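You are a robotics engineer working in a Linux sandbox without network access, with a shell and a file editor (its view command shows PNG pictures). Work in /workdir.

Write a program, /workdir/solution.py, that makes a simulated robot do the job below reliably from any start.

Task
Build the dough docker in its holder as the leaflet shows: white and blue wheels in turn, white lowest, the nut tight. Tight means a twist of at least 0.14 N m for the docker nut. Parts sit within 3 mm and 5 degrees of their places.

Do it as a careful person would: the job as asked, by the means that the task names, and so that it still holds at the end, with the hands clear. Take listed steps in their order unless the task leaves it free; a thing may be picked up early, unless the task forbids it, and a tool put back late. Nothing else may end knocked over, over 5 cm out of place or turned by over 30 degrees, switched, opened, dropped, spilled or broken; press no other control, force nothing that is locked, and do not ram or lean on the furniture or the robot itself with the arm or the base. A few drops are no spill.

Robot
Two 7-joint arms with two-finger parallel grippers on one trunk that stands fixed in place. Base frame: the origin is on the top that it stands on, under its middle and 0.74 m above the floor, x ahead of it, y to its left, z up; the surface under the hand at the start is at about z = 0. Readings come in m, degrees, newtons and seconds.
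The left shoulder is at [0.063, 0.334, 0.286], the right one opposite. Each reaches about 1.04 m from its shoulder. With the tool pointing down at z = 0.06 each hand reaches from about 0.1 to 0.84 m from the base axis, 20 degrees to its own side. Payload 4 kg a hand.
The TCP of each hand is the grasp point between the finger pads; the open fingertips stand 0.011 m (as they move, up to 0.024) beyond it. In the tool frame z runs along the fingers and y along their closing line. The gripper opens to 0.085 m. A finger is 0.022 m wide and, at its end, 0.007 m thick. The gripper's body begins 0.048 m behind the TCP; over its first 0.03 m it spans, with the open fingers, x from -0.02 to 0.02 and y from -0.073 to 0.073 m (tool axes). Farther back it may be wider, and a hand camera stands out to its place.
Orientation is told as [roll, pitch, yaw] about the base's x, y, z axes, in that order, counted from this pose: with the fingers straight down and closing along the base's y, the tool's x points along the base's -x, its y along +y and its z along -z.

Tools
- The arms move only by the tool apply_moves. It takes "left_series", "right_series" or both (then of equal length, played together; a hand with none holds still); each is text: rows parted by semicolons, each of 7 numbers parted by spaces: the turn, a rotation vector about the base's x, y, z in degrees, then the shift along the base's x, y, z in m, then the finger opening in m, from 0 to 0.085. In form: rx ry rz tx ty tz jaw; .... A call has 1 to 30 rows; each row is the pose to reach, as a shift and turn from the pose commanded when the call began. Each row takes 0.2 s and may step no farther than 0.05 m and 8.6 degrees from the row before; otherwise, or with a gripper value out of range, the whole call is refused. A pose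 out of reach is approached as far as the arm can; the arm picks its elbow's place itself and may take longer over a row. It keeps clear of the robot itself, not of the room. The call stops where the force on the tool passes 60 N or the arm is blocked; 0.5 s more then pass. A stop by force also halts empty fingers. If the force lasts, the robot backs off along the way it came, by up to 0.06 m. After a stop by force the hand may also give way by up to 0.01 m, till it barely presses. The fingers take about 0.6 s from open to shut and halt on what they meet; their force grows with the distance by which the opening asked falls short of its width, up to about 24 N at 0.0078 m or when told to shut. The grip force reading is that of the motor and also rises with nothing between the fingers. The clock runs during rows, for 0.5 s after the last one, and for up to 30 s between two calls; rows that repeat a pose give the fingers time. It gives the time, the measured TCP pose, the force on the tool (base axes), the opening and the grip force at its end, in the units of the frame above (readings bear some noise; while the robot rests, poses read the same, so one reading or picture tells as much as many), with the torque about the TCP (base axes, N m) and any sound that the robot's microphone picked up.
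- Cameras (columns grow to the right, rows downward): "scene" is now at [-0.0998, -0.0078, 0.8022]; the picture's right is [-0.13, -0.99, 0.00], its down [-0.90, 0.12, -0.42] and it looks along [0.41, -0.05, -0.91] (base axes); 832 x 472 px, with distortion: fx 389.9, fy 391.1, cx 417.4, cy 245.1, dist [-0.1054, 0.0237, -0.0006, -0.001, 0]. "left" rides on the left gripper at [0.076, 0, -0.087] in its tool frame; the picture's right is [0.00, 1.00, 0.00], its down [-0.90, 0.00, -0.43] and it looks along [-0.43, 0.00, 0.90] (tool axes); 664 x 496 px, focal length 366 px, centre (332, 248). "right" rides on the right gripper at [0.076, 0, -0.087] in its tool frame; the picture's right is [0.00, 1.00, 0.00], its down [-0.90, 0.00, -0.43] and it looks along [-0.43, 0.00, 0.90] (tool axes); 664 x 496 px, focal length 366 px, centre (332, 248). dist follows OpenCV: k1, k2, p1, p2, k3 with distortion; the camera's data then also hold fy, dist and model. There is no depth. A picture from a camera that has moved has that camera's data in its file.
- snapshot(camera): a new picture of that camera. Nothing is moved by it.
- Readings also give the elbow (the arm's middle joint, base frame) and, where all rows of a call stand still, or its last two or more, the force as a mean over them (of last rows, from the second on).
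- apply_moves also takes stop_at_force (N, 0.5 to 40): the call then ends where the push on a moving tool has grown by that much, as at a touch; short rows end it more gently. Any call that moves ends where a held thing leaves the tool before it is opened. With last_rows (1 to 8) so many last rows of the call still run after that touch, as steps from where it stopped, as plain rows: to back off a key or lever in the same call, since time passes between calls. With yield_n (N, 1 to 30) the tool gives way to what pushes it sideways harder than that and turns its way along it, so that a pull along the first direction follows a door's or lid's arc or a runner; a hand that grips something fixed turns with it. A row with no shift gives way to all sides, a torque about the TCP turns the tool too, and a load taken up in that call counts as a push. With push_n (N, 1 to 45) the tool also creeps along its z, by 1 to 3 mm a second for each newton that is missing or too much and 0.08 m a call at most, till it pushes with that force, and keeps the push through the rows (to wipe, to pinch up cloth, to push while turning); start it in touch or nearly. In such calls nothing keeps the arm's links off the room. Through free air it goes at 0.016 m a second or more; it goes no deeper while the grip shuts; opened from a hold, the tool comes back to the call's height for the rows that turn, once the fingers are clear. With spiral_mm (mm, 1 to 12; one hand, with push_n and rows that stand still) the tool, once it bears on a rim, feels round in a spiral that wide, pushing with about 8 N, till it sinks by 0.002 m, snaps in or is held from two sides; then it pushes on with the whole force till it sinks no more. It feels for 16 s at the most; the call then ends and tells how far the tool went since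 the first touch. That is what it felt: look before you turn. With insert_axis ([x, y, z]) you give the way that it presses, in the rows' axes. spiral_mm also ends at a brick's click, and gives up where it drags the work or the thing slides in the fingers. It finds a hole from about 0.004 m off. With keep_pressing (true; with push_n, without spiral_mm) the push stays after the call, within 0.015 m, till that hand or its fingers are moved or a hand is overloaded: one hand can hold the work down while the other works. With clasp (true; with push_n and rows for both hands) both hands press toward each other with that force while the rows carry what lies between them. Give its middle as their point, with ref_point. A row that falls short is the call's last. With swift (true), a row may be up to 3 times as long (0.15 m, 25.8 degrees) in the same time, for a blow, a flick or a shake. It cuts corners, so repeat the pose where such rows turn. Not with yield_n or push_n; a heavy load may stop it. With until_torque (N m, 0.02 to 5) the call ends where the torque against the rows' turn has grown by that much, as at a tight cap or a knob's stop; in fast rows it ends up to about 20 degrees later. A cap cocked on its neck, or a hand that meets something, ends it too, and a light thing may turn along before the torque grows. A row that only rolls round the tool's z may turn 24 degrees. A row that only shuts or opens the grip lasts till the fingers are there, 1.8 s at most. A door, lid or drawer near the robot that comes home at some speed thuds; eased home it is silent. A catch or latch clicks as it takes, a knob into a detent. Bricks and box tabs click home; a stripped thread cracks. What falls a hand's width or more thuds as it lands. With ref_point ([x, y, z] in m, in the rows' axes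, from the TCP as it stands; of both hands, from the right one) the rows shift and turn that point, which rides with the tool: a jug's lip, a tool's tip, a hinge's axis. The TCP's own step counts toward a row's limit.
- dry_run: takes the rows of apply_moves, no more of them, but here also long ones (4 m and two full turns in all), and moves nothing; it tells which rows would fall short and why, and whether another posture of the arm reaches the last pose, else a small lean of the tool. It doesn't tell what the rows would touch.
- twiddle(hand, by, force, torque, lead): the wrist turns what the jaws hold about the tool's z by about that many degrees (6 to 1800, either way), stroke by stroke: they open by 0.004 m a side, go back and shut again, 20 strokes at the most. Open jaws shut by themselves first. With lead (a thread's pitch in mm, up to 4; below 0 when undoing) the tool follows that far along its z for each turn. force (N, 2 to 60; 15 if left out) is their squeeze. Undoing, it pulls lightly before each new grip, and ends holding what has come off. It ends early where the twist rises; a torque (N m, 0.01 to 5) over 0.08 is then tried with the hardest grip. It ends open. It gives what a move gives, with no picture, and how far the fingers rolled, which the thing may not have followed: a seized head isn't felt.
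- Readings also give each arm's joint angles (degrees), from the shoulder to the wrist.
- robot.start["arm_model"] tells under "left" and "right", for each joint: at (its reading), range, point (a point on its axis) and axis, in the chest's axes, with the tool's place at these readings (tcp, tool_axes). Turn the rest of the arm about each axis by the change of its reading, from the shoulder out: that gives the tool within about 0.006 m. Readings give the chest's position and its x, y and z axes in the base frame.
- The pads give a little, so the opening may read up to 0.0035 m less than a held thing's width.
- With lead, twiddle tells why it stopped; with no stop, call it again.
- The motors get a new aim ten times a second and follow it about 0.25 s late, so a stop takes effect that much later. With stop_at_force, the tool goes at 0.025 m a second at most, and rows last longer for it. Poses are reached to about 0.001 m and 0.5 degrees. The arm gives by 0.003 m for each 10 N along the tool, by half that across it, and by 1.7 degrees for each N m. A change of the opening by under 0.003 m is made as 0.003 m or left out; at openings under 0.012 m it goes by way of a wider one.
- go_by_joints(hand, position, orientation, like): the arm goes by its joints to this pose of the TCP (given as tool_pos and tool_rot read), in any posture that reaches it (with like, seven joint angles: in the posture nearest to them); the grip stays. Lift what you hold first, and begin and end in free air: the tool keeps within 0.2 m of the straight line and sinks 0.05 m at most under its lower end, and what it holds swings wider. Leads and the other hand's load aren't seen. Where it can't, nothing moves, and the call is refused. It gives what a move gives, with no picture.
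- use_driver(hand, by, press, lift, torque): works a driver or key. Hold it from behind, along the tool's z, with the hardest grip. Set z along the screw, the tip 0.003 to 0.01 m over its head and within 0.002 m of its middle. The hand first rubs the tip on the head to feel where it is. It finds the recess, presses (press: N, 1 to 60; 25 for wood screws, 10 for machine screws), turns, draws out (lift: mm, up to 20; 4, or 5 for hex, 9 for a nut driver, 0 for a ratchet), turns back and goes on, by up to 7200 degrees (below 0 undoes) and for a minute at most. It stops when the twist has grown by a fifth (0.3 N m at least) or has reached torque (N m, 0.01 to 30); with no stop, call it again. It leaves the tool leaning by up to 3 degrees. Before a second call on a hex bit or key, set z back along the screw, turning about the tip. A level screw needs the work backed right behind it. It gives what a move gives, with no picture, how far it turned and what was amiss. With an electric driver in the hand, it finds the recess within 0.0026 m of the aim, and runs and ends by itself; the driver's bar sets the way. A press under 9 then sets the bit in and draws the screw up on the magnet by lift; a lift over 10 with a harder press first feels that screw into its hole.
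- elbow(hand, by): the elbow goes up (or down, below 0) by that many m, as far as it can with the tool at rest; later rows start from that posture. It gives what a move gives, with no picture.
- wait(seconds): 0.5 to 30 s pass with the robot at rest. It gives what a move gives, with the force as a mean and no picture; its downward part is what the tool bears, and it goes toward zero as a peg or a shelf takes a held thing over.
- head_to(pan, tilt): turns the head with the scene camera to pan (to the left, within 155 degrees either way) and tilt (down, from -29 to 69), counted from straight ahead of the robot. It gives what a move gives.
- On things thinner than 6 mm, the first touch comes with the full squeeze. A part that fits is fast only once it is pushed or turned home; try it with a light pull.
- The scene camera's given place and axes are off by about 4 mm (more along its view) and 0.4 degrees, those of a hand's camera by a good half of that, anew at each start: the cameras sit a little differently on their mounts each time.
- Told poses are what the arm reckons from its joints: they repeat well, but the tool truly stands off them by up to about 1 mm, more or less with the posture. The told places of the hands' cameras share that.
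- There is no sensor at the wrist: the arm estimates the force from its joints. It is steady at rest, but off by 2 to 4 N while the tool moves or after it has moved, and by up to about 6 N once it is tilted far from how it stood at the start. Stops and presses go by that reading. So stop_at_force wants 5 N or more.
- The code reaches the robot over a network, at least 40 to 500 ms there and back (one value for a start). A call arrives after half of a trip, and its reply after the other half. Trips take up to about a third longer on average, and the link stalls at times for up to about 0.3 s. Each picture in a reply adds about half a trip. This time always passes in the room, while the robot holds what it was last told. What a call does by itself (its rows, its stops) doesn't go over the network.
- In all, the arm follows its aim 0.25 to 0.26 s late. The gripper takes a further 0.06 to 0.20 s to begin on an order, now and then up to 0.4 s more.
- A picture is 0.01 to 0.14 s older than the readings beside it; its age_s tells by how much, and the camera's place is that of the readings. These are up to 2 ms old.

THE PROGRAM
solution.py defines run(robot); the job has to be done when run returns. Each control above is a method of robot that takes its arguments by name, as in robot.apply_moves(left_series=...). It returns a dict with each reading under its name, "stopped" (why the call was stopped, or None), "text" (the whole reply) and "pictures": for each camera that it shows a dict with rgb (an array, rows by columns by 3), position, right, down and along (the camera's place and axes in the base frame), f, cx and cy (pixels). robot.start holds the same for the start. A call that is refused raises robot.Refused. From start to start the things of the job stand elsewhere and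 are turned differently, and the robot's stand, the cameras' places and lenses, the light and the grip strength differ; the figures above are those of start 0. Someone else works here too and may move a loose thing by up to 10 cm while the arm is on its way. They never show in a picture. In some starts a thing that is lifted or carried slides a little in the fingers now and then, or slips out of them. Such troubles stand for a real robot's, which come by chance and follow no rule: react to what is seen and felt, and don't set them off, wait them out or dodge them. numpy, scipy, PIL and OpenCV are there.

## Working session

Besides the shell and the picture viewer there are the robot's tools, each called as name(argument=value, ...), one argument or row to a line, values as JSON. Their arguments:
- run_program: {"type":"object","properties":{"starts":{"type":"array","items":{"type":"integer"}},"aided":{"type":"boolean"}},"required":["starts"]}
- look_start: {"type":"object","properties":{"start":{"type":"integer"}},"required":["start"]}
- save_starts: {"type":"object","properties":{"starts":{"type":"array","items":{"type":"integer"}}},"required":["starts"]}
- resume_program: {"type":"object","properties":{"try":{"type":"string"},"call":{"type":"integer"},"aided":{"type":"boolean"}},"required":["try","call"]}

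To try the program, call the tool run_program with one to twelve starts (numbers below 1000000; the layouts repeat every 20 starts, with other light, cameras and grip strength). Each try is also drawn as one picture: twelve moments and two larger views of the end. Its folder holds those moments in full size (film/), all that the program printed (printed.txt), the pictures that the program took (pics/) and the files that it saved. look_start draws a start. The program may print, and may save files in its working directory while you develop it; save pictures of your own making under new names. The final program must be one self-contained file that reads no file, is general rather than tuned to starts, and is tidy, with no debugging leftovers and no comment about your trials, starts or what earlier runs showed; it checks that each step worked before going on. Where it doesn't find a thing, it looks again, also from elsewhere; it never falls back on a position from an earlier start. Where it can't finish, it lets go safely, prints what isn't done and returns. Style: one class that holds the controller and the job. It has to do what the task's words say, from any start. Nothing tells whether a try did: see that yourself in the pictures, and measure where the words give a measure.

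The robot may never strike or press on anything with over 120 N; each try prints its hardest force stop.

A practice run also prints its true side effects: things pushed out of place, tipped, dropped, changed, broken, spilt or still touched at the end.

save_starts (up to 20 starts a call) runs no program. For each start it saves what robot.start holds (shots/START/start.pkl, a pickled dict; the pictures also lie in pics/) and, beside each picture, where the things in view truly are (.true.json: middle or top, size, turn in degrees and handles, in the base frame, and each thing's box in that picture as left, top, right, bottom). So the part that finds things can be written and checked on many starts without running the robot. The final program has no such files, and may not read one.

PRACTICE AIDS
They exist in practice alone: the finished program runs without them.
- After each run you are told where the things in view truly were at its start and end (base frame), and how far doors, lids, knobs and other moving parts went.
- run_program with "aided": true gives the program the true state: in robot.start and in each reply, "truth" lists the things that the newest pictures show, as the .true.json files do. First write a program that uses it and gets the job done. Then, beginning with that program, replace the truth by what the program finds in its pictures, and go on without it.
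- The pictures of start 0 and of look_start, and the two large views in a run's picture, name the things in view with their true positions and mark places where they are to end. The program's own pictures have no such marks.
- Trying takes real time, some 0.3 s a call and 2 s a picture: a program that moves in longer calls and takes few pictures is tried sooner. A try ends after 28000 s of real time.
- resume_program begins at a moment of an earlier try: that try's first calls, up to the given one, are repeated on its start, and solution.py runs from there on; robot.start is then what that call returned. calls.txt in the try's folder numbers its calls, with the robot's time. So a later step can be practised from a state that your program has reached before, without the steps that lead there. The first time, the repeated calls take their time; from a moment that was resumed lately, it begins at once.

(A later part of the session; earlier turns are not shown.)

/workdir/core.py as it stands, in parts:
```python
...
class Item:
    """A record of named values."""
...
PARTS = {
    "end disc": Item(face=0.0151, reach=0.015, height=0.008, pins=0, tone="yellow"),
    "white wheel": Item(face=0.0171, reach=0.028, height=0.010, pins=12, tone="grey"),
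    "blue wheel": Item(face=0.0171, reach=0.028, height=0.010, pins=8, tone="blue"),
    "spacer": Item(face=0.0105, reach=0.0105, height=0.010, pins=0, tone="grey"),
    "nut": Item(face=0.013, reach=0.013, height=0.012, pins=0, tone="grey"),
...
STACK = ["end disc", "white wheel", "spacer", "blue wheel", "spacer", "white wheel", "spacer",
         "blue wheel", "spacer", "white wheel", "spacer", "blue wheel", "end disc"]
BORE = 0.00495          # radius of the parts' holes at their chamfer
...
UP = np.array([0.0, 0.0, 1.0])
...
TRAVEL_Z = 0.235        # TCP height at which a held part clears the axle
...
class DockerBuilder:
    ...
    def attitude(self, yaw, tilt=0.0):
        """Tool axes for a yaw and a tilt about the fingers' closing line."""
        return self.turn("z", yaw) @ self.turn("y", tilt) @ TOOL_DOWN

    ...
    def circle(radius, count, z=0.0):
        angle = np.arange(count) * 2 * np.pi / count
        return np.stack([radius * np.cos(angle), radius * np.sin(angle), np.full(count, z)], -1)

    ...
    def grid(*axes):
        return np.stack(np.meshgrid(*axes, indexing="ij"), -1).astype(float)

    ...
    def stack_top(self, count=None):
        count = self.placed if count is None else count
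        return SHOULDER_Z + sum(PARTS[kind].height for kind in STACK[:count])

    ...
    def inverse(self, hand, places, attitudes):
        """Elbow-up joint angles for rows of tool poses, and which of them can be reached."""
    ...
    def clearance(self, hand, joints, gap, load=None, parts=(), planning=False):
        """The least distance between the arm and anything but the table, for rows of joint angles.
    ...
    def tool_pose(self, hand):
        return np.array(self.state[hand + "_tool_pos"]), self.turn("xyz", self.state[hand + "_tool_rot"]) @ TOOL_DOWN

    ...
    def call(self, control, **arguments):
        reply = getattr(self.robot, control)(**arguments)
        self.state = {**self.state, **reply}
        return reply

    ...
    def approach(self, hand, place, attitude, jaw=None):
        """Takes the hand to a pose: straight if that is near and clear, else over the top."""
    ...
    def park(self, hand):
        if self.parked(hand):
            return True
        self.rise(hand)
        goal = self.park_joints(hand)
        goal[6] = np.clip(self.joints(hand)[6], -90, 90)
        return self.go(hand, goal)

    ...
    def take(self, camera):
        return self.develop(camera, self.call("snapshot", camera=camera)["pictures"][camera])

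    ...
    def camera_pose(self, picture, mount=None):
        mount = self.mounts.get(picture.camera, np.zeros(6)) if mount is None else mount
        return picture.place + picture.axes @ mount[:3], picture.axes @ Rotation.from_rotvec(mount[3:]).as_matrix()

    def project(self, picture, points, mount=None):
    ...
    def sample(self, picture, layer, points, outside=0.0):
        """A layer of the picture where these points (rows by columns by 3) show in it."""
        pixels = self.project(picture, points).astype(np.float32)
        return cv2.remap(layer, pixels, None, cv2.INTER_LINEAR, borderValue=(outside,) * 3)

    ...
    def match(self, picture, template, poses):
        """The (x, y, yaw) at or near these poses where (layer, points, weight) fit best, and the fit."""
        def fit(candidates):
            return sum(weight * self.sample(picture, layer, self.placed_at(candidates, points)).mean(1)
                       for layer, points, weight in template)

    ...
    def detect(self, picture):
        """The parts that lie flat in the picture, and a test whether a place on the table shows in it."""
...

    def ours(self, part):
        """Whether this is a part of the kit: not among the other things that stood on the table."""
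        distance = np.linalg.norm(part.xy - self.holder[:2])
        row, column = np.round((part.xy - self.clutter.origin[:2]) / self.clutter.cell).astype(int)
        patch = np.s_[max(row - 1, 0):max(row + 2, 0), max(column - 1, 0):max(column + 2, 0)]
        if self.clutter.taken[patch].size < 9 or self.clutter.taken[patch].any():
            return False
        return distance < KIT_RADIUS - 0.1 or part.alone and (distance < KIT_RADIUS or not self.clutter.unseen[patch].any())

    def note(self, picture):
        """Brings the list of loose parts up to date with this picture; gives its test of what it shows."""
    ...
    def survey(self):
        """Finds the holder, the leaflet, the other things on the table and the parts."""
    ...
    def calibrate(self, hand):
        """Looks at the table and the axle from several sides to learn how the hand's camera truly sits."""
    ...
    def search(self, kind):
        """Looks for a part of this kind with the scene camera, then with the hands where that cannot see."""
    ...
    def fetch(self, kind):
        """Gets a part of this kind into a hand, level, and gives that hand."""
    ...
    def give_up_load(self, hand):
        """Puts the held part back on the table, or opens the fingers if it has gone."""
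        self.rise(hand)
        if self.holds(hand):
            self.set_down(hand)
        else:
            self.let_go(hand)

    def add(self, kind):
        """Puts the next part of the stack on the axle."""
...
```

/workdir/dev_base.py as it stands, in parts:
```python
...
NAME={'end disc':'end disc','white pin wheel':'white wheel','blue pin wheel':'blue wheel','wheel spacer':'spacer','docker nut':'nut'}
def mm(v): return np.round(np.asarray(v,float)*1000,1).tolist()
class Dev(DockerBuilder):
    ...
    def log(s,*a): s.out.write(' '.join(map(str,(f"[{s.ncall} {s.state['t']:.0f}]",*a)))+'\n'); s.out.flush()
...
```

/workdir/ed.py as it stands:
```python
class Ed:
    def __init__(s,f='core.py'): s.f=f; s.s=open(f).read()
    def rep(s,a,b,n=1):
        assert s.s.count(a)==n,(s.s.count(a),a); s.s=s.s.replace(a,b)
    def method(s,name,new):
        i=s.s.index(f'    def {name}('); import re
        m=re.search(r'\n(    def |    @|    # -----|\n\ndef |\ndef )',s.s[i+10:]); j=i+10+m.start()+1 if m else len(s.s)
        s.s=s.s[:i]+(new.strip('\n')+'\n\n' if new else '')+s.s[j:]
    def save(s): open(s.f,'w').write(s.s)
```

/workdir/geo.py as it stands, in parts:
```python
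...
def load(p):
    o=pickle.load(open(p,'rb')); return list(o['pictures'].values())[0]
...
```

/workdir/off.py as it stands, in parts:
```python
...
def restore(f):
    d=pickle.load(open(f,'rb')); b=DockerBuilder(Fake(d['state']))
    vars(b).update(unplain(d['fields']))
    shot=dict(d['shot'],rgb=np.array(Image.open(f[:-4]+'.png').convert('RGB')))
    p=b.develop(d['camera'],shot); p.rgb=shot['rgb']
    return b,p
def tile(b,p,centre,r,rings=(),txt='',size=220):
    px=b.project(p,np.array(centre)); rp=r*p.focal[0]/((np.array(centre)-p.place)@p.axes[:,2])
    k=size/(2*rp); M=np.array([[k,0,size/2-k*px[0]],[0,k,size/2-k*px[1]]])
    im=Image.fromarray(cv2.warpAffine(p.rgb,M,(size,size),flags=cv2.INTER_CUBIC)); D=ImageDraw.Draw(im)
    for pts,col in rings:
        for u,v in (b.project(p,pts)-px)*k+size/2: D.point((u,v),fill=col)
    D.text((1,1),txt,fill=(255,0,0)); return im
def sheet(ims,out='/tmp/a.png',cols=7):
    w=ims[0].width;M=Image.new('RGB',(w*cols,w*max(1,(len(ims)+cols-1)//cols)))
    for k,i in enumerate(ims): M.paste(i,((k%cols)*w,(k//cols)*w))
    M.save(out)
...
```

View /tmp/a.png

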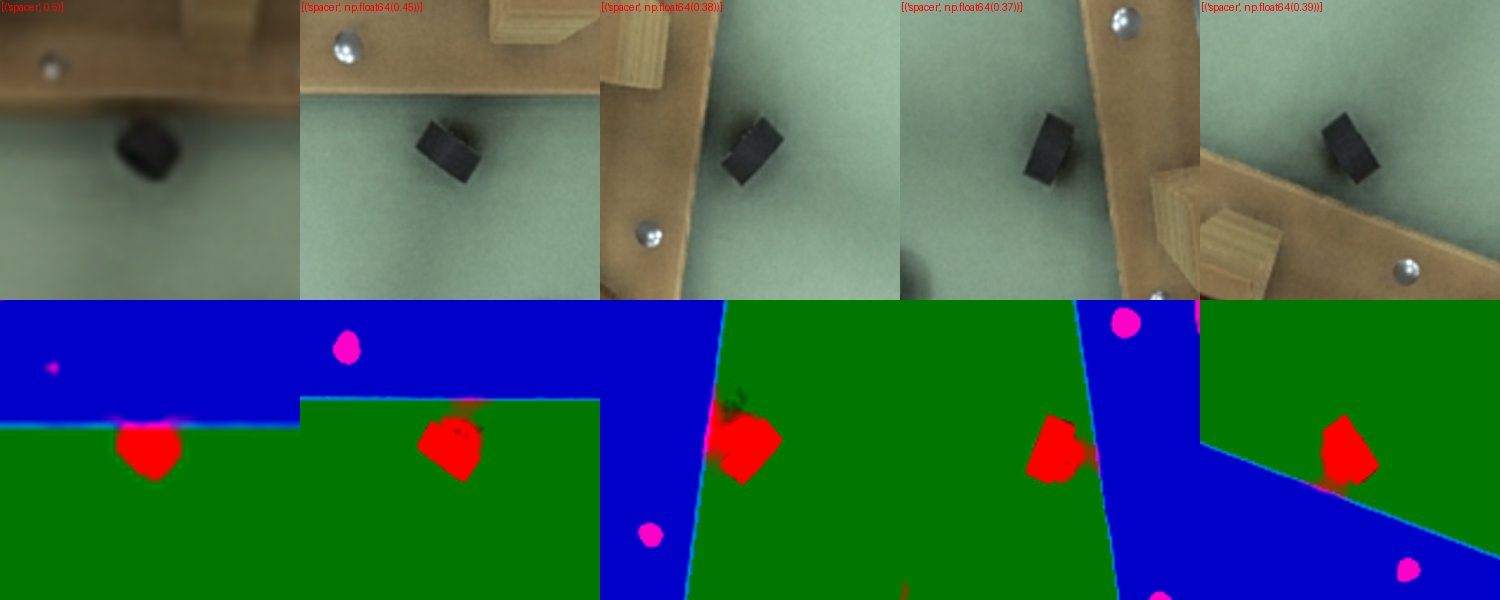

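```bash
cd /workdir && cat > xdrop.py <<'E'
import os
def start_no(): 
    import re
    return int(re.search(r'start(\d+)',os.getcwd()).group(1))
class Drop(Dev):
    odd=(); only=None
    def ours(s,q):
        if s.only and getattr(q,'kind','')=='blue wheel' and not s.mounts.get('x') and q.xy[0]>0.12 and not any(p.kind==q.kind and np.linalg.norm(p.xy-q.xy)<0.02 for p in s.parts): return False
        return super().ours(q)
    def plan_grip(s,kind):
        keep=s.parts; odd=[q for q in keep if min([np.linalg.norm(q.xy-d) for d in s.odd]+[1])<0.02]
        for q in odd: q.kind0=q.kind; s.mishaps.append(Item(xy=q.xy,attitude=np.eye(3),weight=9))
        return super().plan_grip(kind)
def drop_test(b,rng):
    n=int(rng.choice([2,4,6]))
    for kind in STACK[:n]: b.add(kind)
    lost=set()
    for i in range(26):
        kind=str(rng.choice([k for k in STACK[n:]+['nut','nut','end disc'] if k not in lost]))
        try: hand=b.fetch(kind)
        except Stuck: lost.add(kind); b.log('LOST',kind); continue
        b.call('snapshot',camera=hand)
        ang=rng.uniform(0,2*np.pi); u=np.array([np.cos(ang),np.sin(ang),0])
        r=rng.choice([0.02,0.04,0.04,0.06,0.08,0.15]); a=rng.uniform(0,2*np.pi) if r!=0.04 else np.pi
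        p=np.r_[b.tip+r*np.array([-abs(np.cos(a)) if r>0.1 else np.cos(a),np.sin(a)]),TRAVEL_Z]
        v=rng.choice([0.0,0.015,0.03]); at=b.attitude(180+rng.uniform(-30,30),rng.choice([0,0,4,8]))
        if not b.approach(hand,p-2*v*u,at): b.give_up_load(hand); continue
        w=2*PARTS[kind].reach+0.012
        rows='; '.join('0 0 0 %.4f %.4f 0 %.4f'%(*(u[:2]*v*k),w) for k in range(1,5))
        b.held[hand]=None; b.jaw[hand]=w; b.call('apply_moves',**{hand+'_series':rows}); b.aim[hand]=(b.tool_pose(hand)[0],at)
        old=[np.array(q.xy) for q in b.parts if q.kind==kind]
        b.park(hand); b.who='drop'; b.note(b.take('scene'))
        T=[t for t in b.state['truth'] if NAME.get(t['name'])==kind]
        T=[t for t in T if min([np.linalg.norm(t['centre'][:2]-q) for q in old+list(b.odd)]+[1])>0.012 and not(np.linalg.norm(t['centre'][:2]-b.tip)<0.002 and t['centre'][2]<b.stack_top())]
        b.log('DROP',kind,'at',mm(p[:2]-b.tip),'v',v,'->',[(mm(np.array(t['centre'])-np.r_[b.tip,0]),t['tilt']) for t in T])
        for t in T[:1]:
            c=np.array(t['centre'])
            if np.linalg.norm(c[:2]-b.tip)<0.002: b.placed+=1; continue
            if 3<t['tilt']<177 or c[2]>0.008:
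                b.odd=(*b.odd,c[:2]); k=0
                for yaw,z,back in ((180,0.065,0),(90,0.065,0),(270,0.065,0),(0,0.065,0),(135,0.065,0),(225,0.065,0),(180,TRAVEL_Z,0.03),(100,TRAVEL_Z,-0.03)):
                    at=b.attitude(yaw); pl=np.r_[c[:2],z]+at@(-back,0,0)
                    J,ok=b.inverse(hand,np.linspace(pl,np.r_[pl[:2],TRAVEL_Z],8),at)
                    if ok.all() and b.clearance(hand,J,0.045).min()>0.004 and (k<3 or z>0.1) and b.approach(hand,pl,at,0.045): b.who='odd'; b.call('snapshot',camera=hand); k+=1
def run(robot):
    b=Drop(robot); t=time.time(); s=start_no()
    try:
        b.survey()
        if s==15:
            b.calibrate('left'); b.only=1; b.parts=[q for q in b.parts if q.kind!='blue wheel' or q.xy[0]<0.12]
            b.add('end disc') ; b.log(b.fetch('blue wheel')); b.only=None; b.give_up_load('left'); b.placed=1
            global STACK; STACK=STACK[1:]; b.placed=0
            return
        drop_test(b,np.random.default_rng(s))
    except Exception: print(traceback.format_exc()[-300:]); b.log(traceback.format_exc())
    print('real',round(time.time()-t))
E
cat core.py dev_base.py xdrop.py > solution.py; python -c "import ast;ast.parse(open('solution.py').read());compile(open('solution.py').read(),'s','exec')"
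```

```text
(no output)
```

run_program(
  starts=[15,5,8,10,12,17],
  aided=true,
)

```text
start 15: the program ran to its end; ended at 125 s after 62 calls; force stops 0; side effects: none; picture: runs/014_start15/film.png
truly, at the start (base frame, m): end disc middle [0.417, 0.208, 0.004], turned -169.0 degrees; white pin wheel middle [0.16, 0.298, 0.005], turned 6.0 degrees; wheel spacer middle [0.417, 0.101, 0.005], turned -104.0 degrees; blue pin wheel middle [0.265, 0.292, 0.005], turned 146.0 degrees; wheel spacer middle [0.093, -0.054, 0.005], turned 180.0 degrees; white pin wheel middle [0.189, 0.414, 0.005], turned -102.0 degrees; wheel spacer middle [0.247, -0.048, 0.005], turned 15.0 degrees; wheel spacer middle [0.17, -0.145, 0.005], turned 131.0 degrees; white pin wheel middle [0.257, 0.204, 0.005], turned 90.0 degrees; wheel spacer middle [0.218, 0.032, 0.005], turned -47.0 degrees; blue pin wheel middle [0.371, 0.41, 0.005], turned 169.0 degrees; end disc middle [0.354, -0.138, 0.004], turned -29.0 degrees; docker nut middle [0.168, 0.071, 0.006], turned -75.0 degrees; docker frame middle [0.345, 0.078, 0.097], turned -90.0 degrees; leaflet middle [0.559, 0.155, 0.133], turned -89.0 degrees
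truly, at the end (base frame, m): end disc middle [0.345, 0.168, 0.042], turned 159.0 degrees; white pin wheel middle [0.16, 0.298, 0.005], turned 6.0 degrees; wheel spacer middle [0.417, 0.101, 0.005], turned -104.0 degrees; blue pin wheel middle [0.265, 0.292, 0.005], turned 146.0 degrees; wheel spacer middle [0.093, -0.054, 0.005], turned 180.0 degrees; white pin wheel middle [0.189, 0.414, 0.005], turned -102.0 degrees; wheel spacer middle [0.247, -0.048, 0.005], turned 15.0 degrees; blue pin wheel middle [0.341, 0.281, 0.005], turned -96.0 degrees; wheel spacer middle [0.17, -0.145, 0.005], turned 131.0 degrees; white pin wheel middle [0.257, 0.204, 0.005], turned 90.0 degrees; wheel spacer middle [0.218, 0.032, 0.005], turned -47.0 degrees; blue pin wheel middle [0.371, 0.41, 0.005], turned 169.0 degrees; end disc middle [0.354, -0.138, 0.004], turned -29.0 degrees; docker nut middle [0.168, 0.071, 0.006], turned -75.0 degrees; docker frame middle [0.345, 0.078, 0.097], turned -90.0 degrees; leaflet middle [0.559, 0.155, 0.133], turned -89.0 degrees

start 5: the program ran to its end; ended at 1122 s after 668 calls; force stops 0; side effects: none; picture: runs/014_start5/film.png
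truly, at the start (base frame, m): end disc middle [0.247, -0.001, 0.004], turned -90.0 degrees; white pin wheel middle [0.356, 0.371, 0.005], turned -83.0 degrees; wheel spacer middle [0.308, -0.068, 0.005], turned 166.0 degrees; blue pin wheel middle [0.463, 0.098, 0.005], turned -134.0 degrees; wheel spacer middle [0.257, 0.423, 0.005], turned -162.0 degrees; white pin wheel middle [0.309, 0.27, 0.005], turned -151.0 degrees; wheel spacer middle [0.279, -0.215, 0.005], turned 12.0 degrees; blue pin wheel middle [0.466, 0.402, 0.005], turned -119.0 degrees; wheel spacer middle [0.212, 0.155, 0.005], turned -12.0 degrees; white pin wheel middle [0.211, 0.277, 0.005], turned -98.0 degrees; wheel spacer middle [0.187, 0.028, 0.005], turned 135.0 degrees; blue pin wheel middle [0.461, 0.278, 0.005], turned -160.0 degrees; end disc middle [0.111, -0.021, 0.004], turned 42.0 degrees; docker nut middle [0.337, 0.142, 0.006], turned 92.0 degrees; docker frame middle [0.395, 0.028, 0.097], turned -90.0 degrees; leaflet middle [0.614, 0.098, 0.133], turned -90.0 degrees
truly, at the end (base frame, m): white pin wheel middle [0.395, 0.118, 0.091], turned -139.0 degrees; blue pin wheel middle [0.395, 0.118, 0.071], turned -151.0 degrees; wheel spacer middle [0.368, 0.283, 0.005], turned 175.0 degrees; white pin wheel middle [0.396, 0.118, 0.051], turned -163.0 degrees; blue pin wheel middle [0.561, 0.479, 0.027], turned 28.0 degrees; wheel spacer middle [0.223, 0.093, 0.01], turned -100.0 degrees; white pin wheel middle [0.299, -0.004, 0.005], turned 42.0 degrees; wheel spacer middle [0.382, 0.07, 0.019], turned 169.0 degrees; blue pin wheel middle [0.33, 0.112, 0.005], turned -61.0 degrees; end disc middle [0.422, 0.049, 0.028], turned -168.0 degrees; docker nut middle [0.425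, 0.073, 0.02], turned 150.0 degrees
real 1533

start 8: the program ran to its end; ended at 1084 s after 667 calls; force stops 0; side effects: none; picture: runs/014_start8/film.png
truly, at the start (base frame, m): end disc middle [0.302, 0.144, 0.004], turned -129.0 degrees; white pin wheel middle [0.15, -0.045, 0.005], turned 161.0 degrees; wheel spacer middle [0.402, 0.016, 0.005], turned 2.0 degrees; blue pin wheel middle [0.223, 0.222, 0.005], turned -162.0 degrees; wheel spacer middle [0.21, -0.368, 0.005], turned 93.0 degrees; white pin wheel middle [0.212, 0.085, 0.005], turned 108.0 degrees; wheel spacer middle [0.273, -0.008, 0.005], turned -124.0 degrees; blue pin wheel middle [0.075, 0.111, 0.005], turned -116.0 degrees; wheel spacer middle [0.112, -0.121, 0.005], turned 145.0 degrees; white pin wheel middle [0.23, -0.145, 0.005], turned -74.0 degrees; wheel spacer middle [0.406, -0.114, 0.005], turned -127.0 degrees; blue pin wheel middle [0.398, 0.242, 0.005], turned -52.0 degrees; end disc middle [0.091, -0.205, 0.004], turned -85.0 degrees; docker nut middle [0.191, -0.226, 0.006], turned -70.0 degrees; docker frame middle [0.345, -0.122, 0.097], turned -90.0 degrees; leaflet middle [0.572, -0.125, 0.133], turned -90.0 degrees
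truly, at the end (base frame, m): white pin wheel middle [0.346, -0.032, 0.091], turned 140.0 degrees; blue pin wheel middle [0.345, -0.032, 0.071], turned 154.0 degrees; wheel spacer middle [0.356, 0.017, 0.005], turned -150.0 degrees; white pin wheel middle [0.345, -0.032, 0.051], turned 75.0 degrees; blue pin wheel middle [0.301, -0.019, 0.026], turned -92.0 degrees; wheel spacer middle [0.3, -0.105, 0.005], turned -12.0 degrees; white pin wheel middle [0.268, -0.06, 0.005], turned 82.0 degrees; wheel spacer middle [0.46, -0.033, 0.005], turned -99.0 degrees; blue pin wheel middle [0.253, -0.115, 0.005], turned 21.0 degrees; end disc middle [0.281, -0.088, 0.009], turned -87.0 degrees; docker nut middle [0.283, -0.014, 0.013], turned 43.0 degrees
real 1523

start 10: the program ran to its end; ended at 2173 s after 1152 calls; force stops 0; side effects: none; picture: runs/014_start10/film.png
truly, at the start (base frame, m): end disc middle [0.319, -0.371, 0.004], turned -139.0 degrees; white pin wheel middle [0.179, -0.022, 0.005], turned 45.0 degrees; wheel spacer middle [0.295, -0.126, 0.005], turned -165.0 degrees; blue pin wheel middle [0.336, 0.153, 0.005], turned -125.0 degrees; wheel spacer middle [0.49, -0.151, 0.005], turned -7.0 degrees; white pin wheel middle [0.442, 0.138, 0.005], turned 24.0 degrees; wheel spacer middle [0.293, -0.19, 0.005], turned -54.0 degrees; blue pin wheel middle [0.149, 0.217, 0.005], turned -167.0 degrees; wheel spacer middle [0.254, -0.316, 0.005], turned 159.0 degrees; white pin wheel middle [0.193, -0.108, 0.005], turned -93.0 degrees; wheel spacer middle [0.315, -0.007, 0.005], turned 97.0 degrees; blue pin wheel middle [0.466, 0.32, 0.005], turned 163.0 degrees; end disc middle [0.465, -0.09, 0.004], turned -173.0 degrees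; docker nut middle [0.271, -0.077, 0.006], turned -32.0 degrees; docker frame middle [0.395, -0.072, 0.097], turned -90.0 degrees; leaflet middle [0.614, -0.002, 0.133], turned -90.0 degrees
truly, at the end (base frame, m): white pin wheel middle [0.395, 0.017, 0.051], turned 50.0 degrees; wheel spacer middle [0.372, -0.024, 0.019], turned -96.0 degrees; blue pin wheel middle [0.395, 0.018, 0.071], turned -153.0 degrees; wheel spacer middle [0.462, 0.108, 0.01], turned 71.0 degrees; white pin wheel middle [0.395, 0.017, 0.091], turned 2.0 degrees; blue pin wheel middle [0.488, 0.073, 0.009], turned -55.0 degrees; wheel spacer middle [0.254, -0.316, 0.005], turned 159.0 degrees; white pin wheel middle [0.313, 0.19, 0.005], turned 65.0 degrees; blue pin wheel middle [0.263, 0.334, 0.027], turned -82.0 degrees; end disc middle [0.501, 0.048, 0.004], turned -165.0 degrees; docker nut middle [0.308, -0.021, 0.013], turned 75.0 degrees
real 2785

start 12: the program ran to its end; ended at 1392 s after 764 calls; force stops 0; side effects: none; picture: runs/014_start12/film.png
truly, at the start (base frame, m): end disc middle [0.473, -0.107, 0.004], turned 11.0 degrees; white pin wheel middle [0.183, 0.301, 0.005], turned -59.0 degrees; wheel spacer middle [0.45, 0.129, 0.005], turned -161.0 degrees; blue pin wheel middle [0.468, -0.035, 0.005], turned -81.0 degrees; wheel spacer middle [0.252, -0.057, 0.005], turned -23.0 degrees; white pin wheel middle [0.3, 0.199, 0.005], turned -56.0 degrees; wheel spacer middle [0.193, -0.113, 0.005], turned 106.0 degrees; blue pin wheel middle [0.157, 0.102, 0.005], turned 30.0 degrees; wheel spacer middle [0.412, -0.237, 0.005], turned 176.0 degrees; white pin wheel middle [0.348, 0.112, 0.005], turned 96.0 degrees; wheel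 spacer middle [0.328, -0.19, 0.005], turned 69.0 degrees; blue pin wheel middle [0.467, 0.269, 0.005], turned -53.0 degrees; end disc middle [0.239, -0.223, 0.004], turned -19.0 degrees; docker nut middle [0.228, 0.01, 0.006], turned 167.0 degrees; leaflet middle [0.614, -0.002, 0.133], turned -90.0 degrees; docker frame middle [0.395, -0.072, 0.097], turned -90.0 degrees
truly, at the end (base frame, m): end disc middle [0.173, 0.116, 0.004], turned 0.0 degrees; white pin wheel middle [0.329, 0.0, 0.009], turned -20.0 degrees; blue pin wheel middle [0.395, 0.018, 0.071], turned -81.0 degrees; wheel spacer middle [0.463, 0.026, 0.01], turned -93.0 degrees; white pin wheel middle [0.282, -0.051, 0.005], turned -81.0 degrees; wheel spacer middle [0.35, -0.019, 0.005], turned -79.0 degrees; blue pin wheel middle [0.284, 0.009, 0.005], turned 29.0 degrees; wheel spacer middle [0.349, -0.12, 0.005], turned 152.0 degrees; white pin wheel middle [0.395, 0.018, 0.051], turned 105.0 degrees; wheel spacer middle [0.332, -0.132, 0.01], turned -10.0 degrees; blue pin wheel middle [0.489, -0.07, 0.005], turned -108.0 degrees; docker nut middle [0.285, 0.07, 0.006], turned 14.0 degrees; docker frame middle [0.395, -0.072, 0.097], turned -90.0 degrees; leaflet middle [0.614, -0.002, 0.133], turned -90.0 degrees
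real 1826

start 17: the program ran to its end; ended at 1322 s after 770 calls; force stops 0; side effects: none; picture: runs/014_start17/film.png
truly, at the start (base frame, m): end disc middle [0.27, -0.219, 0.004], turned 85.0 degrees; white pin wheel middle [0.133, -0.144, 0.005], turned -21.0 degrees; wheel spacer middle [0.224, -0.189, 0.005], turned 112.0 degrees; blue pin wheel middle [0.285, 0.255, 0.005], turned 91.0 degrees; wheel spacer middle [0.442, 0.26, 0.005], turned 4.0 degrees; white pin wheel middle [0.229, 0.13, 0.005], turned 60.0 degrees; wheel spacer middle [0.312, -0.139, 0.005], turned -166.0 degrees; blue pin wheel middle [0.086, 0.209, 0.005], turned 1.0 degrees; wheel spacer middle [0.317, 0.08, 0.005], turned 169.0 degrees; white pin wheel middle [0.317, 0.163, 0.005], turned 5.0 degrees; wheel spacer middle [0.349, -0.295, 0.005], turned 17.0 degrees; blue pin wheel middle [0.52, 0.199, 0.005], turned 177.0 degrees; end disc middle [0.215, -0.28, 0.004], turned -51.0 degrees; docker nut middle [0.269, -0.086, 0.006], turned -55.0 degrees; leaflet middle [0.557, -0.106, 0.133], turned -91.0 degrees; docker frame middle [0.395, -0.072, 0.097], turned -90.0 degrees
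truly, at the end (base frame, m): end disc middle [0.395, 0.017, 0.042], turned 76.0 degrees; white pin wheel middle [0.438, -0.118, 0.015], turned 152.0 degrees; blue pin wheel middle [0.454, -0.024, 0.017], turned 51.0 degrees; wheel spacer middle [0.08, 0.274, 0.01], turned -70.0 degrees; white pin wheel middle [0.396, 0.017, 0.091], turned 28.0 degrees; wheel spacer middle [0.396, -0.047, 0.019], turned -68.0 degrees; blue pin wheel middle [0.441, -0.065, 0.014], turned -25.0 degrees; white pin wheel middle [0.395, 0.017, 0.051], turned -14.0 degrees; wheel spacer middle [0.439, 0.0, 0.018], turned 18.0 degrees; blue pin wheel middle [0.396, 0.017, 0.071], turned 159.0 degrees; end disc middle [0.447, 0.012, 0.004], turned 19.0 degrees; docker nut middle [-0.007, -0.06, 0.013], turned 80.0 degrees; leaflet middle [0.557, -0.106, 0.133], turned -92.0 degrees; docker frame middle [0.395, -0.072, 0.097], turned -90.0 degrees
real 1800
```

```bash
cd /workdir; python - <<'E'
import re,glob,numpy as np,collections
C=collections.Counter(); 
for f in sorted(glob.glob('runs/01[34]_*/log.txt')):
    for l in open(f):
        m=re.search(r'\[(\d+) .*DROP (.*) at (\[.*?\]) v (\S+) -> (.*)',l)
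        if m:
            T=eval(m[5]); r=round(np.linalg.norm(eval(m[3])))
            if not T: k='unseen'
            else:
                c,t=T[0]; k='flat' if (t<=3 or t>=177) and c[2]<8 else 'plate' if (t<=3 or t>=177) else 'edge' if 84<t<96 else 'lean'
            C[r,k]+=1
            if k!='flat': print(f[5:-8],m[1],m[2],r,k,T[:1])
        if 'LOST' in l or 'left the tool' in l: print('   ',f[5:-8],l[:60].strip(), l[-50:].strip() if 'tool' in l else '')
print(sorted(C.items()))
E
```

```text
013_start17 139 spacer 40 edge [([-52.4, -71.3, 10.0], 90)]
014_start10 279 nut 20 edge [([-86.9, -39.2, 13.0], 90)]
    014_start10 [381 727] LOST nut 
014_start10 466 blue wheel 80 edge [([-132.9, 315.8, 27.0], 90)]
014_start10 480 spacer 40 plate [([-24.9, -36.2, 19.0], 0)]
014_start10 513 blue wheel 60 lean [([92.1, 54.8, 9.0], 163)]
014_start10 545 spacer 20 edge [([66.1, 89.8, 10.0], 90)]
    014_start10 [617 1196] LOST spacer 
    014_start10 [684 1304] LOST blue wheel 
    014_start10 [1138 2149] LOST end disc 
014_start12 120 spacer 60 edge [([74.2, 8.5, 10.0], 90)]
014_start12 164 white wheel 150 lean [([-97.8, -52.5, 8.0], 170)]
014_start12 268 end disc 40 lean [([-201.8, 85.5, 8.0], 16)]
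014_start12 335 blue wheel 80 lean [([-79.8, -13.5, 6.0], 4)]
    014_start12 [481 908] LOST blue wheel 
    014_start12 [556 1030] LOST spacer 
    014_start12 [613 1116] LOST end disc 
014_start12 717 white wheel 60 lean [([-108.8, -69.5, 8.0], 168)]
014_start12 750 white wheel 20 lean [([-64.8, -18.5, 9.0], 165)]
014_start17 211 end disc 80 edge [([58.0, 16.1, 14.0], 90)]
014_start17 231 blue wheel 80 lean [([58.0, -25.9, 16.0], 33)]
014_start17 279 spacer 40 edge [([-315.0, 257.1, 10.0], 90)]
014_start17 293 blue wheel 60 lean [([44.0, -72.9, 15.0], 152)]
    014_start17 [357 637] LOST blue wheel 
    014_start17 [416 722] LOST end disc 
014_start17 430 white wheel 20 lean [([43.0, -134.9, 15.0], 29)]
014_start17 478 spacer 20 plate [([1.0, -63.9, 19.0], 180)]
    014_start17 [508 905]    apply_moves STOP row 5 (left hand): the held th one [0.3181, 0.012, 0.1312] [0.0, -0.5, -2.2] []
014_start17 529 spacer 20 lean [([44.0, -6.9, 18.0], 32)]
    014_start17 [595 1048] LOST white wheel 
    014_start17 [654 1136] LOST spacer 
014_start17 668 nut 60 unseen []
014_start17 712 nut 80 edge [([-402.0, -76.9, 13.0], 90)]
    014_start17 [770 1322] LOST nut 
    014_start5 [64 109]    go_by_joints STOP stopped (left hand): the held 0.0539, 0.2365] [0.5, -0.1, 0.3] ['heard: thud']
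014_start5 156 nut 40 unseen []
014_start5 170 spacer 60 unseen []
014_start5 184 end disc 80 unseen []
014_start5 269 spacer 60 plate [([22.5, -54.4, 19.0], 0)]
014_start5 335 end disc 40 edge [([23.5, -66.4, 28.0], 90)]
    014_start5 [423 683] LOST end disc 
014_start5 437 nut 60 plate [([30.5, -44.4, 20.0], 180)]
    014_start5 [623 1028] LOST nut 
014_start5 637 blue wheel 60 edge [([166.5, 360.6, 27.0], 90)]
    014_start8 [208 339]    go_by_joints STOP stopped (left hand): the held -0.1781, 0.2375] [-3.3, 0.7, 0.8] ['heard: thud']
014_start8 270 nut 20 edge [([-59.6, 16.9, 13.0], 90)]
    014_start8 [423 670] LOST nut 
014_start8 437 white wheel 60 lean [([-62.6, -4.1, 20.0], 42)]
014_start8 461 end disc 40 lean [([-65.6, -21.1, 18.0], 40)]
    014_start8 [534 854] LOST end disc 
014_start8 564 blue wheel 60 lean [([-45.6, 12.9, 27.0], 26)]
[((20, 'edge'), 3), ((20, 'flat'), 13), ((20, 'lean'), 3), ((20, 'plate'), 1), ((40, 'edge'), 3), ((40, 'flat'), 31), ((40, 'lean'), 2), ((40, 'plate'), 1), ((40, 'unseen'), 1), ((60, 'edge'), 2), ((60, 'flat'), 14), ((60, 'lean'), 5), ((60, 'plate'), 2), ((60, 'unseen'), 2), ((80, 'edge'), 3), ((80, 'flat'), 12), ((80, 'lean'), 2), ((80, 'unseen'), 1), ((150, 'flat'), 21), ((150, 'lean'), 1)]
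```

```bash
cd /workdir && cat > odd.py <<'E'
from off import *
import re
def cases():
    out=[]
    for f in sorted(glob.glob('runs/01[34]_*/log.txt')):
        d=f[:-8]; L=[l for l in open(f) if 'DROP' in l]
        ns=[int(re.match(r'\[(\d+)',l)[1]) for l in L]+[10**6]
        for l,n,n2 in zip(L,ns,ns[1:]):
            m=re.search(r'DROP (.*) at (\[.*?\]) v (\S+) -> (.*)',l); T=eval(m[4])
            F=[g for g in sorted(glob.glob(d+'/d*_odd_*.pkl')) if n<int(g.split('/d')[-1][:4])<n2]
            if F:
                tip=pickle.load(open(F[0],'rb'))['fields']['tip']
                out.append(dict(kind=m[1],c=np.array(T[0][0])/1000+np.r_[tip,0],tilt=min(T[0][1],180-T[0][1]),files=F,scene=glob.glob(d+f'/d{n:04d}_*scene.pkl')[0],name=f'{d[14:]}/{n}'))
    return out
if __name__=='__main__':
    ims=[]
    for c in cases():
        for f in (c['files'][0],c['files'][-1]):
            b,p=restore(f); F=[q for q in b.detect(p)[0] if np.linalg.norm(q.xy-c['c'][:2])<0.015]
            ims.append(tile(b,p,c['c'],0.045,[],f"{c['name']} t{c['tilt']} z{c['c'][2]*1000:.0f} {len(c['files'])}\n"+str([(q.kind[:5],float(round(q.contrast,2))) for q in F]),190))
    sheet(ims,cols=10)
E
python odd.py
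```

```text
(no output)
```

View /tmp/a.png

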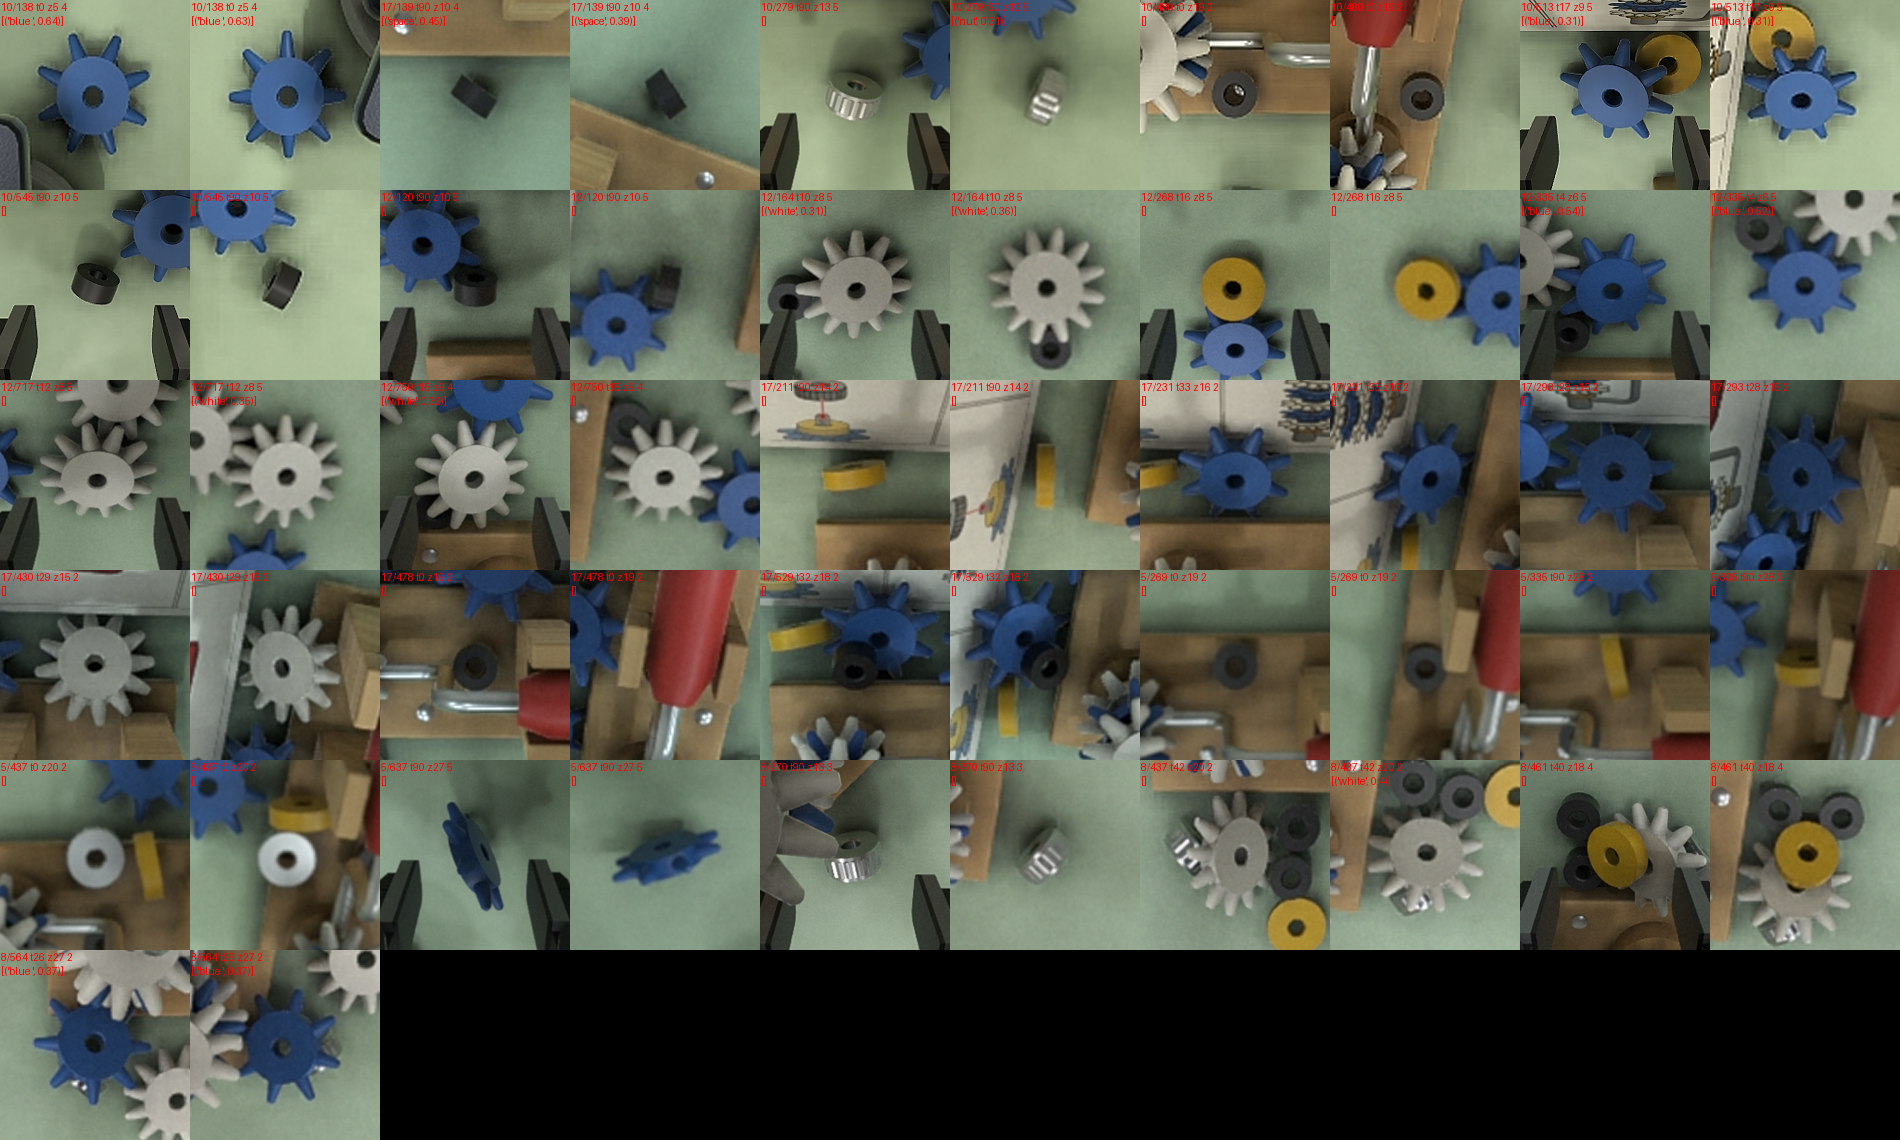

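```bash
cd /workdir && python - <<'E'
from ed import Ed
e=Ed()
e.rep('''    def ours(self, part):''','''    def fit_pose(self, pictures, kind, xy):
        """The middle and the axis of a part that lies anyhow near xy, from several pictures, and their fit."""
        shape = PARTS[kind]
        cos, sin, _ = self.circle(1, 20).T[..., None]

        def agreement(poses, layers):
            total = 0
            for picture, edges, tone in layers:
                eye = self.camera_pose(picture)[0] - (*xy, 0.015)
                middle, axis = poses[:, None, :3], poses[:, None, 3:] * np.sign(poses[:, 3:] @ eye)[:, None, None]
                across = np.cross(axis, eye)
                across /= np.linalg.norm(across, axis=-1, keepdims=True)
                toward, half = np.cross(across, axis), axis * shape.height / 2
                ring, way = cos * across + sin * toward, cos * toward - sin * across
                rims = [(middle + half + shape.face * ring, way), (middle + half + BORE * ring[:, ::2], way[:, ::2])]
                if not shape.pins:
                    rims.append((middle - half + shape.face * ring[:, 1:10], way[:, 1:10]))
                points, ways = (np.concatenate(values, 1) for values in zip(*rims))
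                along = self.project(picture, points + 1e-4 * ways) - self.project(picture, points)
                angle = 2 * np.arctan2(along[..., 0], -along[..., 1])
                found = self.sample(picture, edges, points)
                total += (found[..., 0] * np.cos(angle) + found[..., 1] * np.sin(angle)).mean(1)
                inside = self.sample(picture, tone, middle + (shape.face - 0.002) * ring).mean(1)
                outside = self.sample(picture, tone, middle + (shape.reach + 0.004) * ring).mean(1)
                total += 0.5 * (inside - 1) - 0.2 * outside
                if shape.pins:
                    total += 0.4 * np.minimum(self.sample(picture, tone, middle + 0.022 * ring).mean(1) - 0.4, 0)
            return total / len(layers)

        sharp = [(picture, picture.edges, picture.tones[shape.tone]) for picture in pictures]
        soft = [(picture, 2 * cv2.GaussianBlur(edges, (0, 0), 1.5), tone) for picture, edges, tone in sharp]
        steps = np.arange(-0.024, 0.0241, 0.002)
        middles = self.grid(steps + xy[0], steps + xy[1], np.arange(0.004, 0.045, 0.003)).reshape(-1, 3)
        ball = 0.7 * shape.height / 2 * np.r_[np.eye(3), -np.eye(3)]
        cover = sum(self.sample(picture, tone, middles[:, None] + ball).mean(1) for picture, _, tone in sharp)
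        middles = middles[cover >= 0.6 * cover.max()]
        rng = np.random.default_rng(0)
        poses = np.c_[rng.choice(middles, 30000), rng.normal(size=(30000, 3))]
        for size in (1, 1, 0.7, 0.5, 0.5, 0.3, 0.2, 0.1):
            poses[:, 3:] /= np.linalg.norm(poses[:, 3:], axis=1, keepdims=True)
            fits = np.concatenate([agreement(chunk, soft if size > 0.5 else sharp) for chunk in np.array_split(poses, 10)])
            best = poses[np.argsort(-fits)[:int(300 * size)]]
            poses = np.repeat(best, 30, 0)
            poses = np.r_[best, poses + size * rng.normal(size=poses.shape) * np.repeat([0.0015, 0.12], 3)]
        return best[0, :3], best[0, 3:] * np.sign(best[0, 5]), fits.max()

    def ours(self, part):''')
e.save()
E
cat > t26.py <<'E'
from odd import *
rng=np.random.default_rng(1); ims=[]
for c in cases()[1:]:
    P=[restore(f) for f in c['files']]; b=P[0][0]; ps=[p for _,p in P]
    ps=ps[-2:]+ps[:1]*(len(ps)>2)
    t=time.time(); m,a,fit=b.fit_pose(ps,c['kind'],c['c'][:2]+rng.uniform(-0.01,0.01,2))
    print(c['name'],c['kind'],len(ps),'err',mm(m-c['c']),'tilt',c['tilt'],round(np.degrees(np.arccos(a[2]))),'fit',round(fit,2),f'{time.time()-t:.0f}s')
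    L=Rotation.align_vectors([a],[UP])[0].as_matrix(); S=PARTS[c['kind']]
    ims.append(tile(b,ps[0],c['c'],0.04,[(m+b.circle(S.face,60,z*S.height/2)@L.T,(255,0,0)) for z in(1,-1)],c['name'],190))
sheet(ims,cols=9)
E
python t26.py
```

```text
17/139 spacer 3 err [-0.6, 0.1, -2.8] tilt 90 3 fit 0.28 2s
10/279 nut 3 err [-2.0, -1.4, -6.0] tilt 90 34 fit 0.04 2s
10/480 spacer 2 err [1.1, 0.4, 1.3] tilt 0 3 fit 0.66 1s
10/513 blue wheel 3 err [2.0, 0.0, 0.7] tilt 17 18 fit 0.58 2s
10/545 spacer 3 err [0.5, -0.4, -3.2] tilt 90 38 fit 0.19 2s
12/120 spacer 3 err [-1.5, -0.1, -0.8] tilt 90 85 fit 0.25 2s
12/164 white wheel 3 err [-0.6, 0.1, 0.0] tilt 10 8 fit 0.35 2s
12/268 end disc 3 err [-1.5, 1.1, -0.0] tilt 16 20 fit 0.7 2s
12/335 blue wheel 3 err [0.8, -2.1, 0.3] tilt 4 9 fit 0.57 2s
12/717 white wheel 3 err [0.8, -1.2, 0.5] tilt 12 14 fit 0.41 2s
12/750 white wheel 3 err [1.0, -1.2, -0.1] tilt 15 14 fit 0.41 2s
17/211 end disc 2 err [0.3, 0.8, -0.6] tilt 90 89 fit 0.51 2s
17/231 blue wheel 2 err [-0.1, -0.0, -0.8] tilt 33 32 fit 0.56 2s
17/293 blue wheel 2 err [0.0, 0.3, -2.1] tilt 28 30 fit 0.45 1s
17/430 white wheel 2 err [17.6, 28.6, -11.2] tilt 29 86 fit 0.48 1s
17/478 spacer 2 err [-14.8, -7.6, 4.8] tilt 0 78 fit 0.25 1s
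17/529 spacer 2 err [-4.7, 5.3, 1.2] tilt 32 80 fit 0.31 1s
5/269 spacer 2 err [-0.2, -0.0, 0.8] tilt 0 5 fit 0.61 1s
5/335 end disc 2 err [-0.8, -0.2, 1.7] tilt 90 89 fit 0.29 1s
5/437 nut 2 err [-1.3, 0.4, 0.3] tilt 0 8 fit 0.71 1s
5/637 blue wheel 3 err [-0.8, 0.3, -1.3] tilt 90 90 fit 0.43 2s
8/270 nut 3 err [1.7, -1.0, 1.2] tilt 90 57 fit 0.05 2s
8/437 white wheel 2 err [0.2, 0.1, -0.1] tilt 42 43 fit 0.39 2s
8/461 end disc 3 err [-0.2, 0.4, -0.7] tilt 40 41 fit 0.6 2s
8/564 blue wheel 2 err [-1.3, 2.5, -2.0] tilt 26 39 fit 0.43 1s
```

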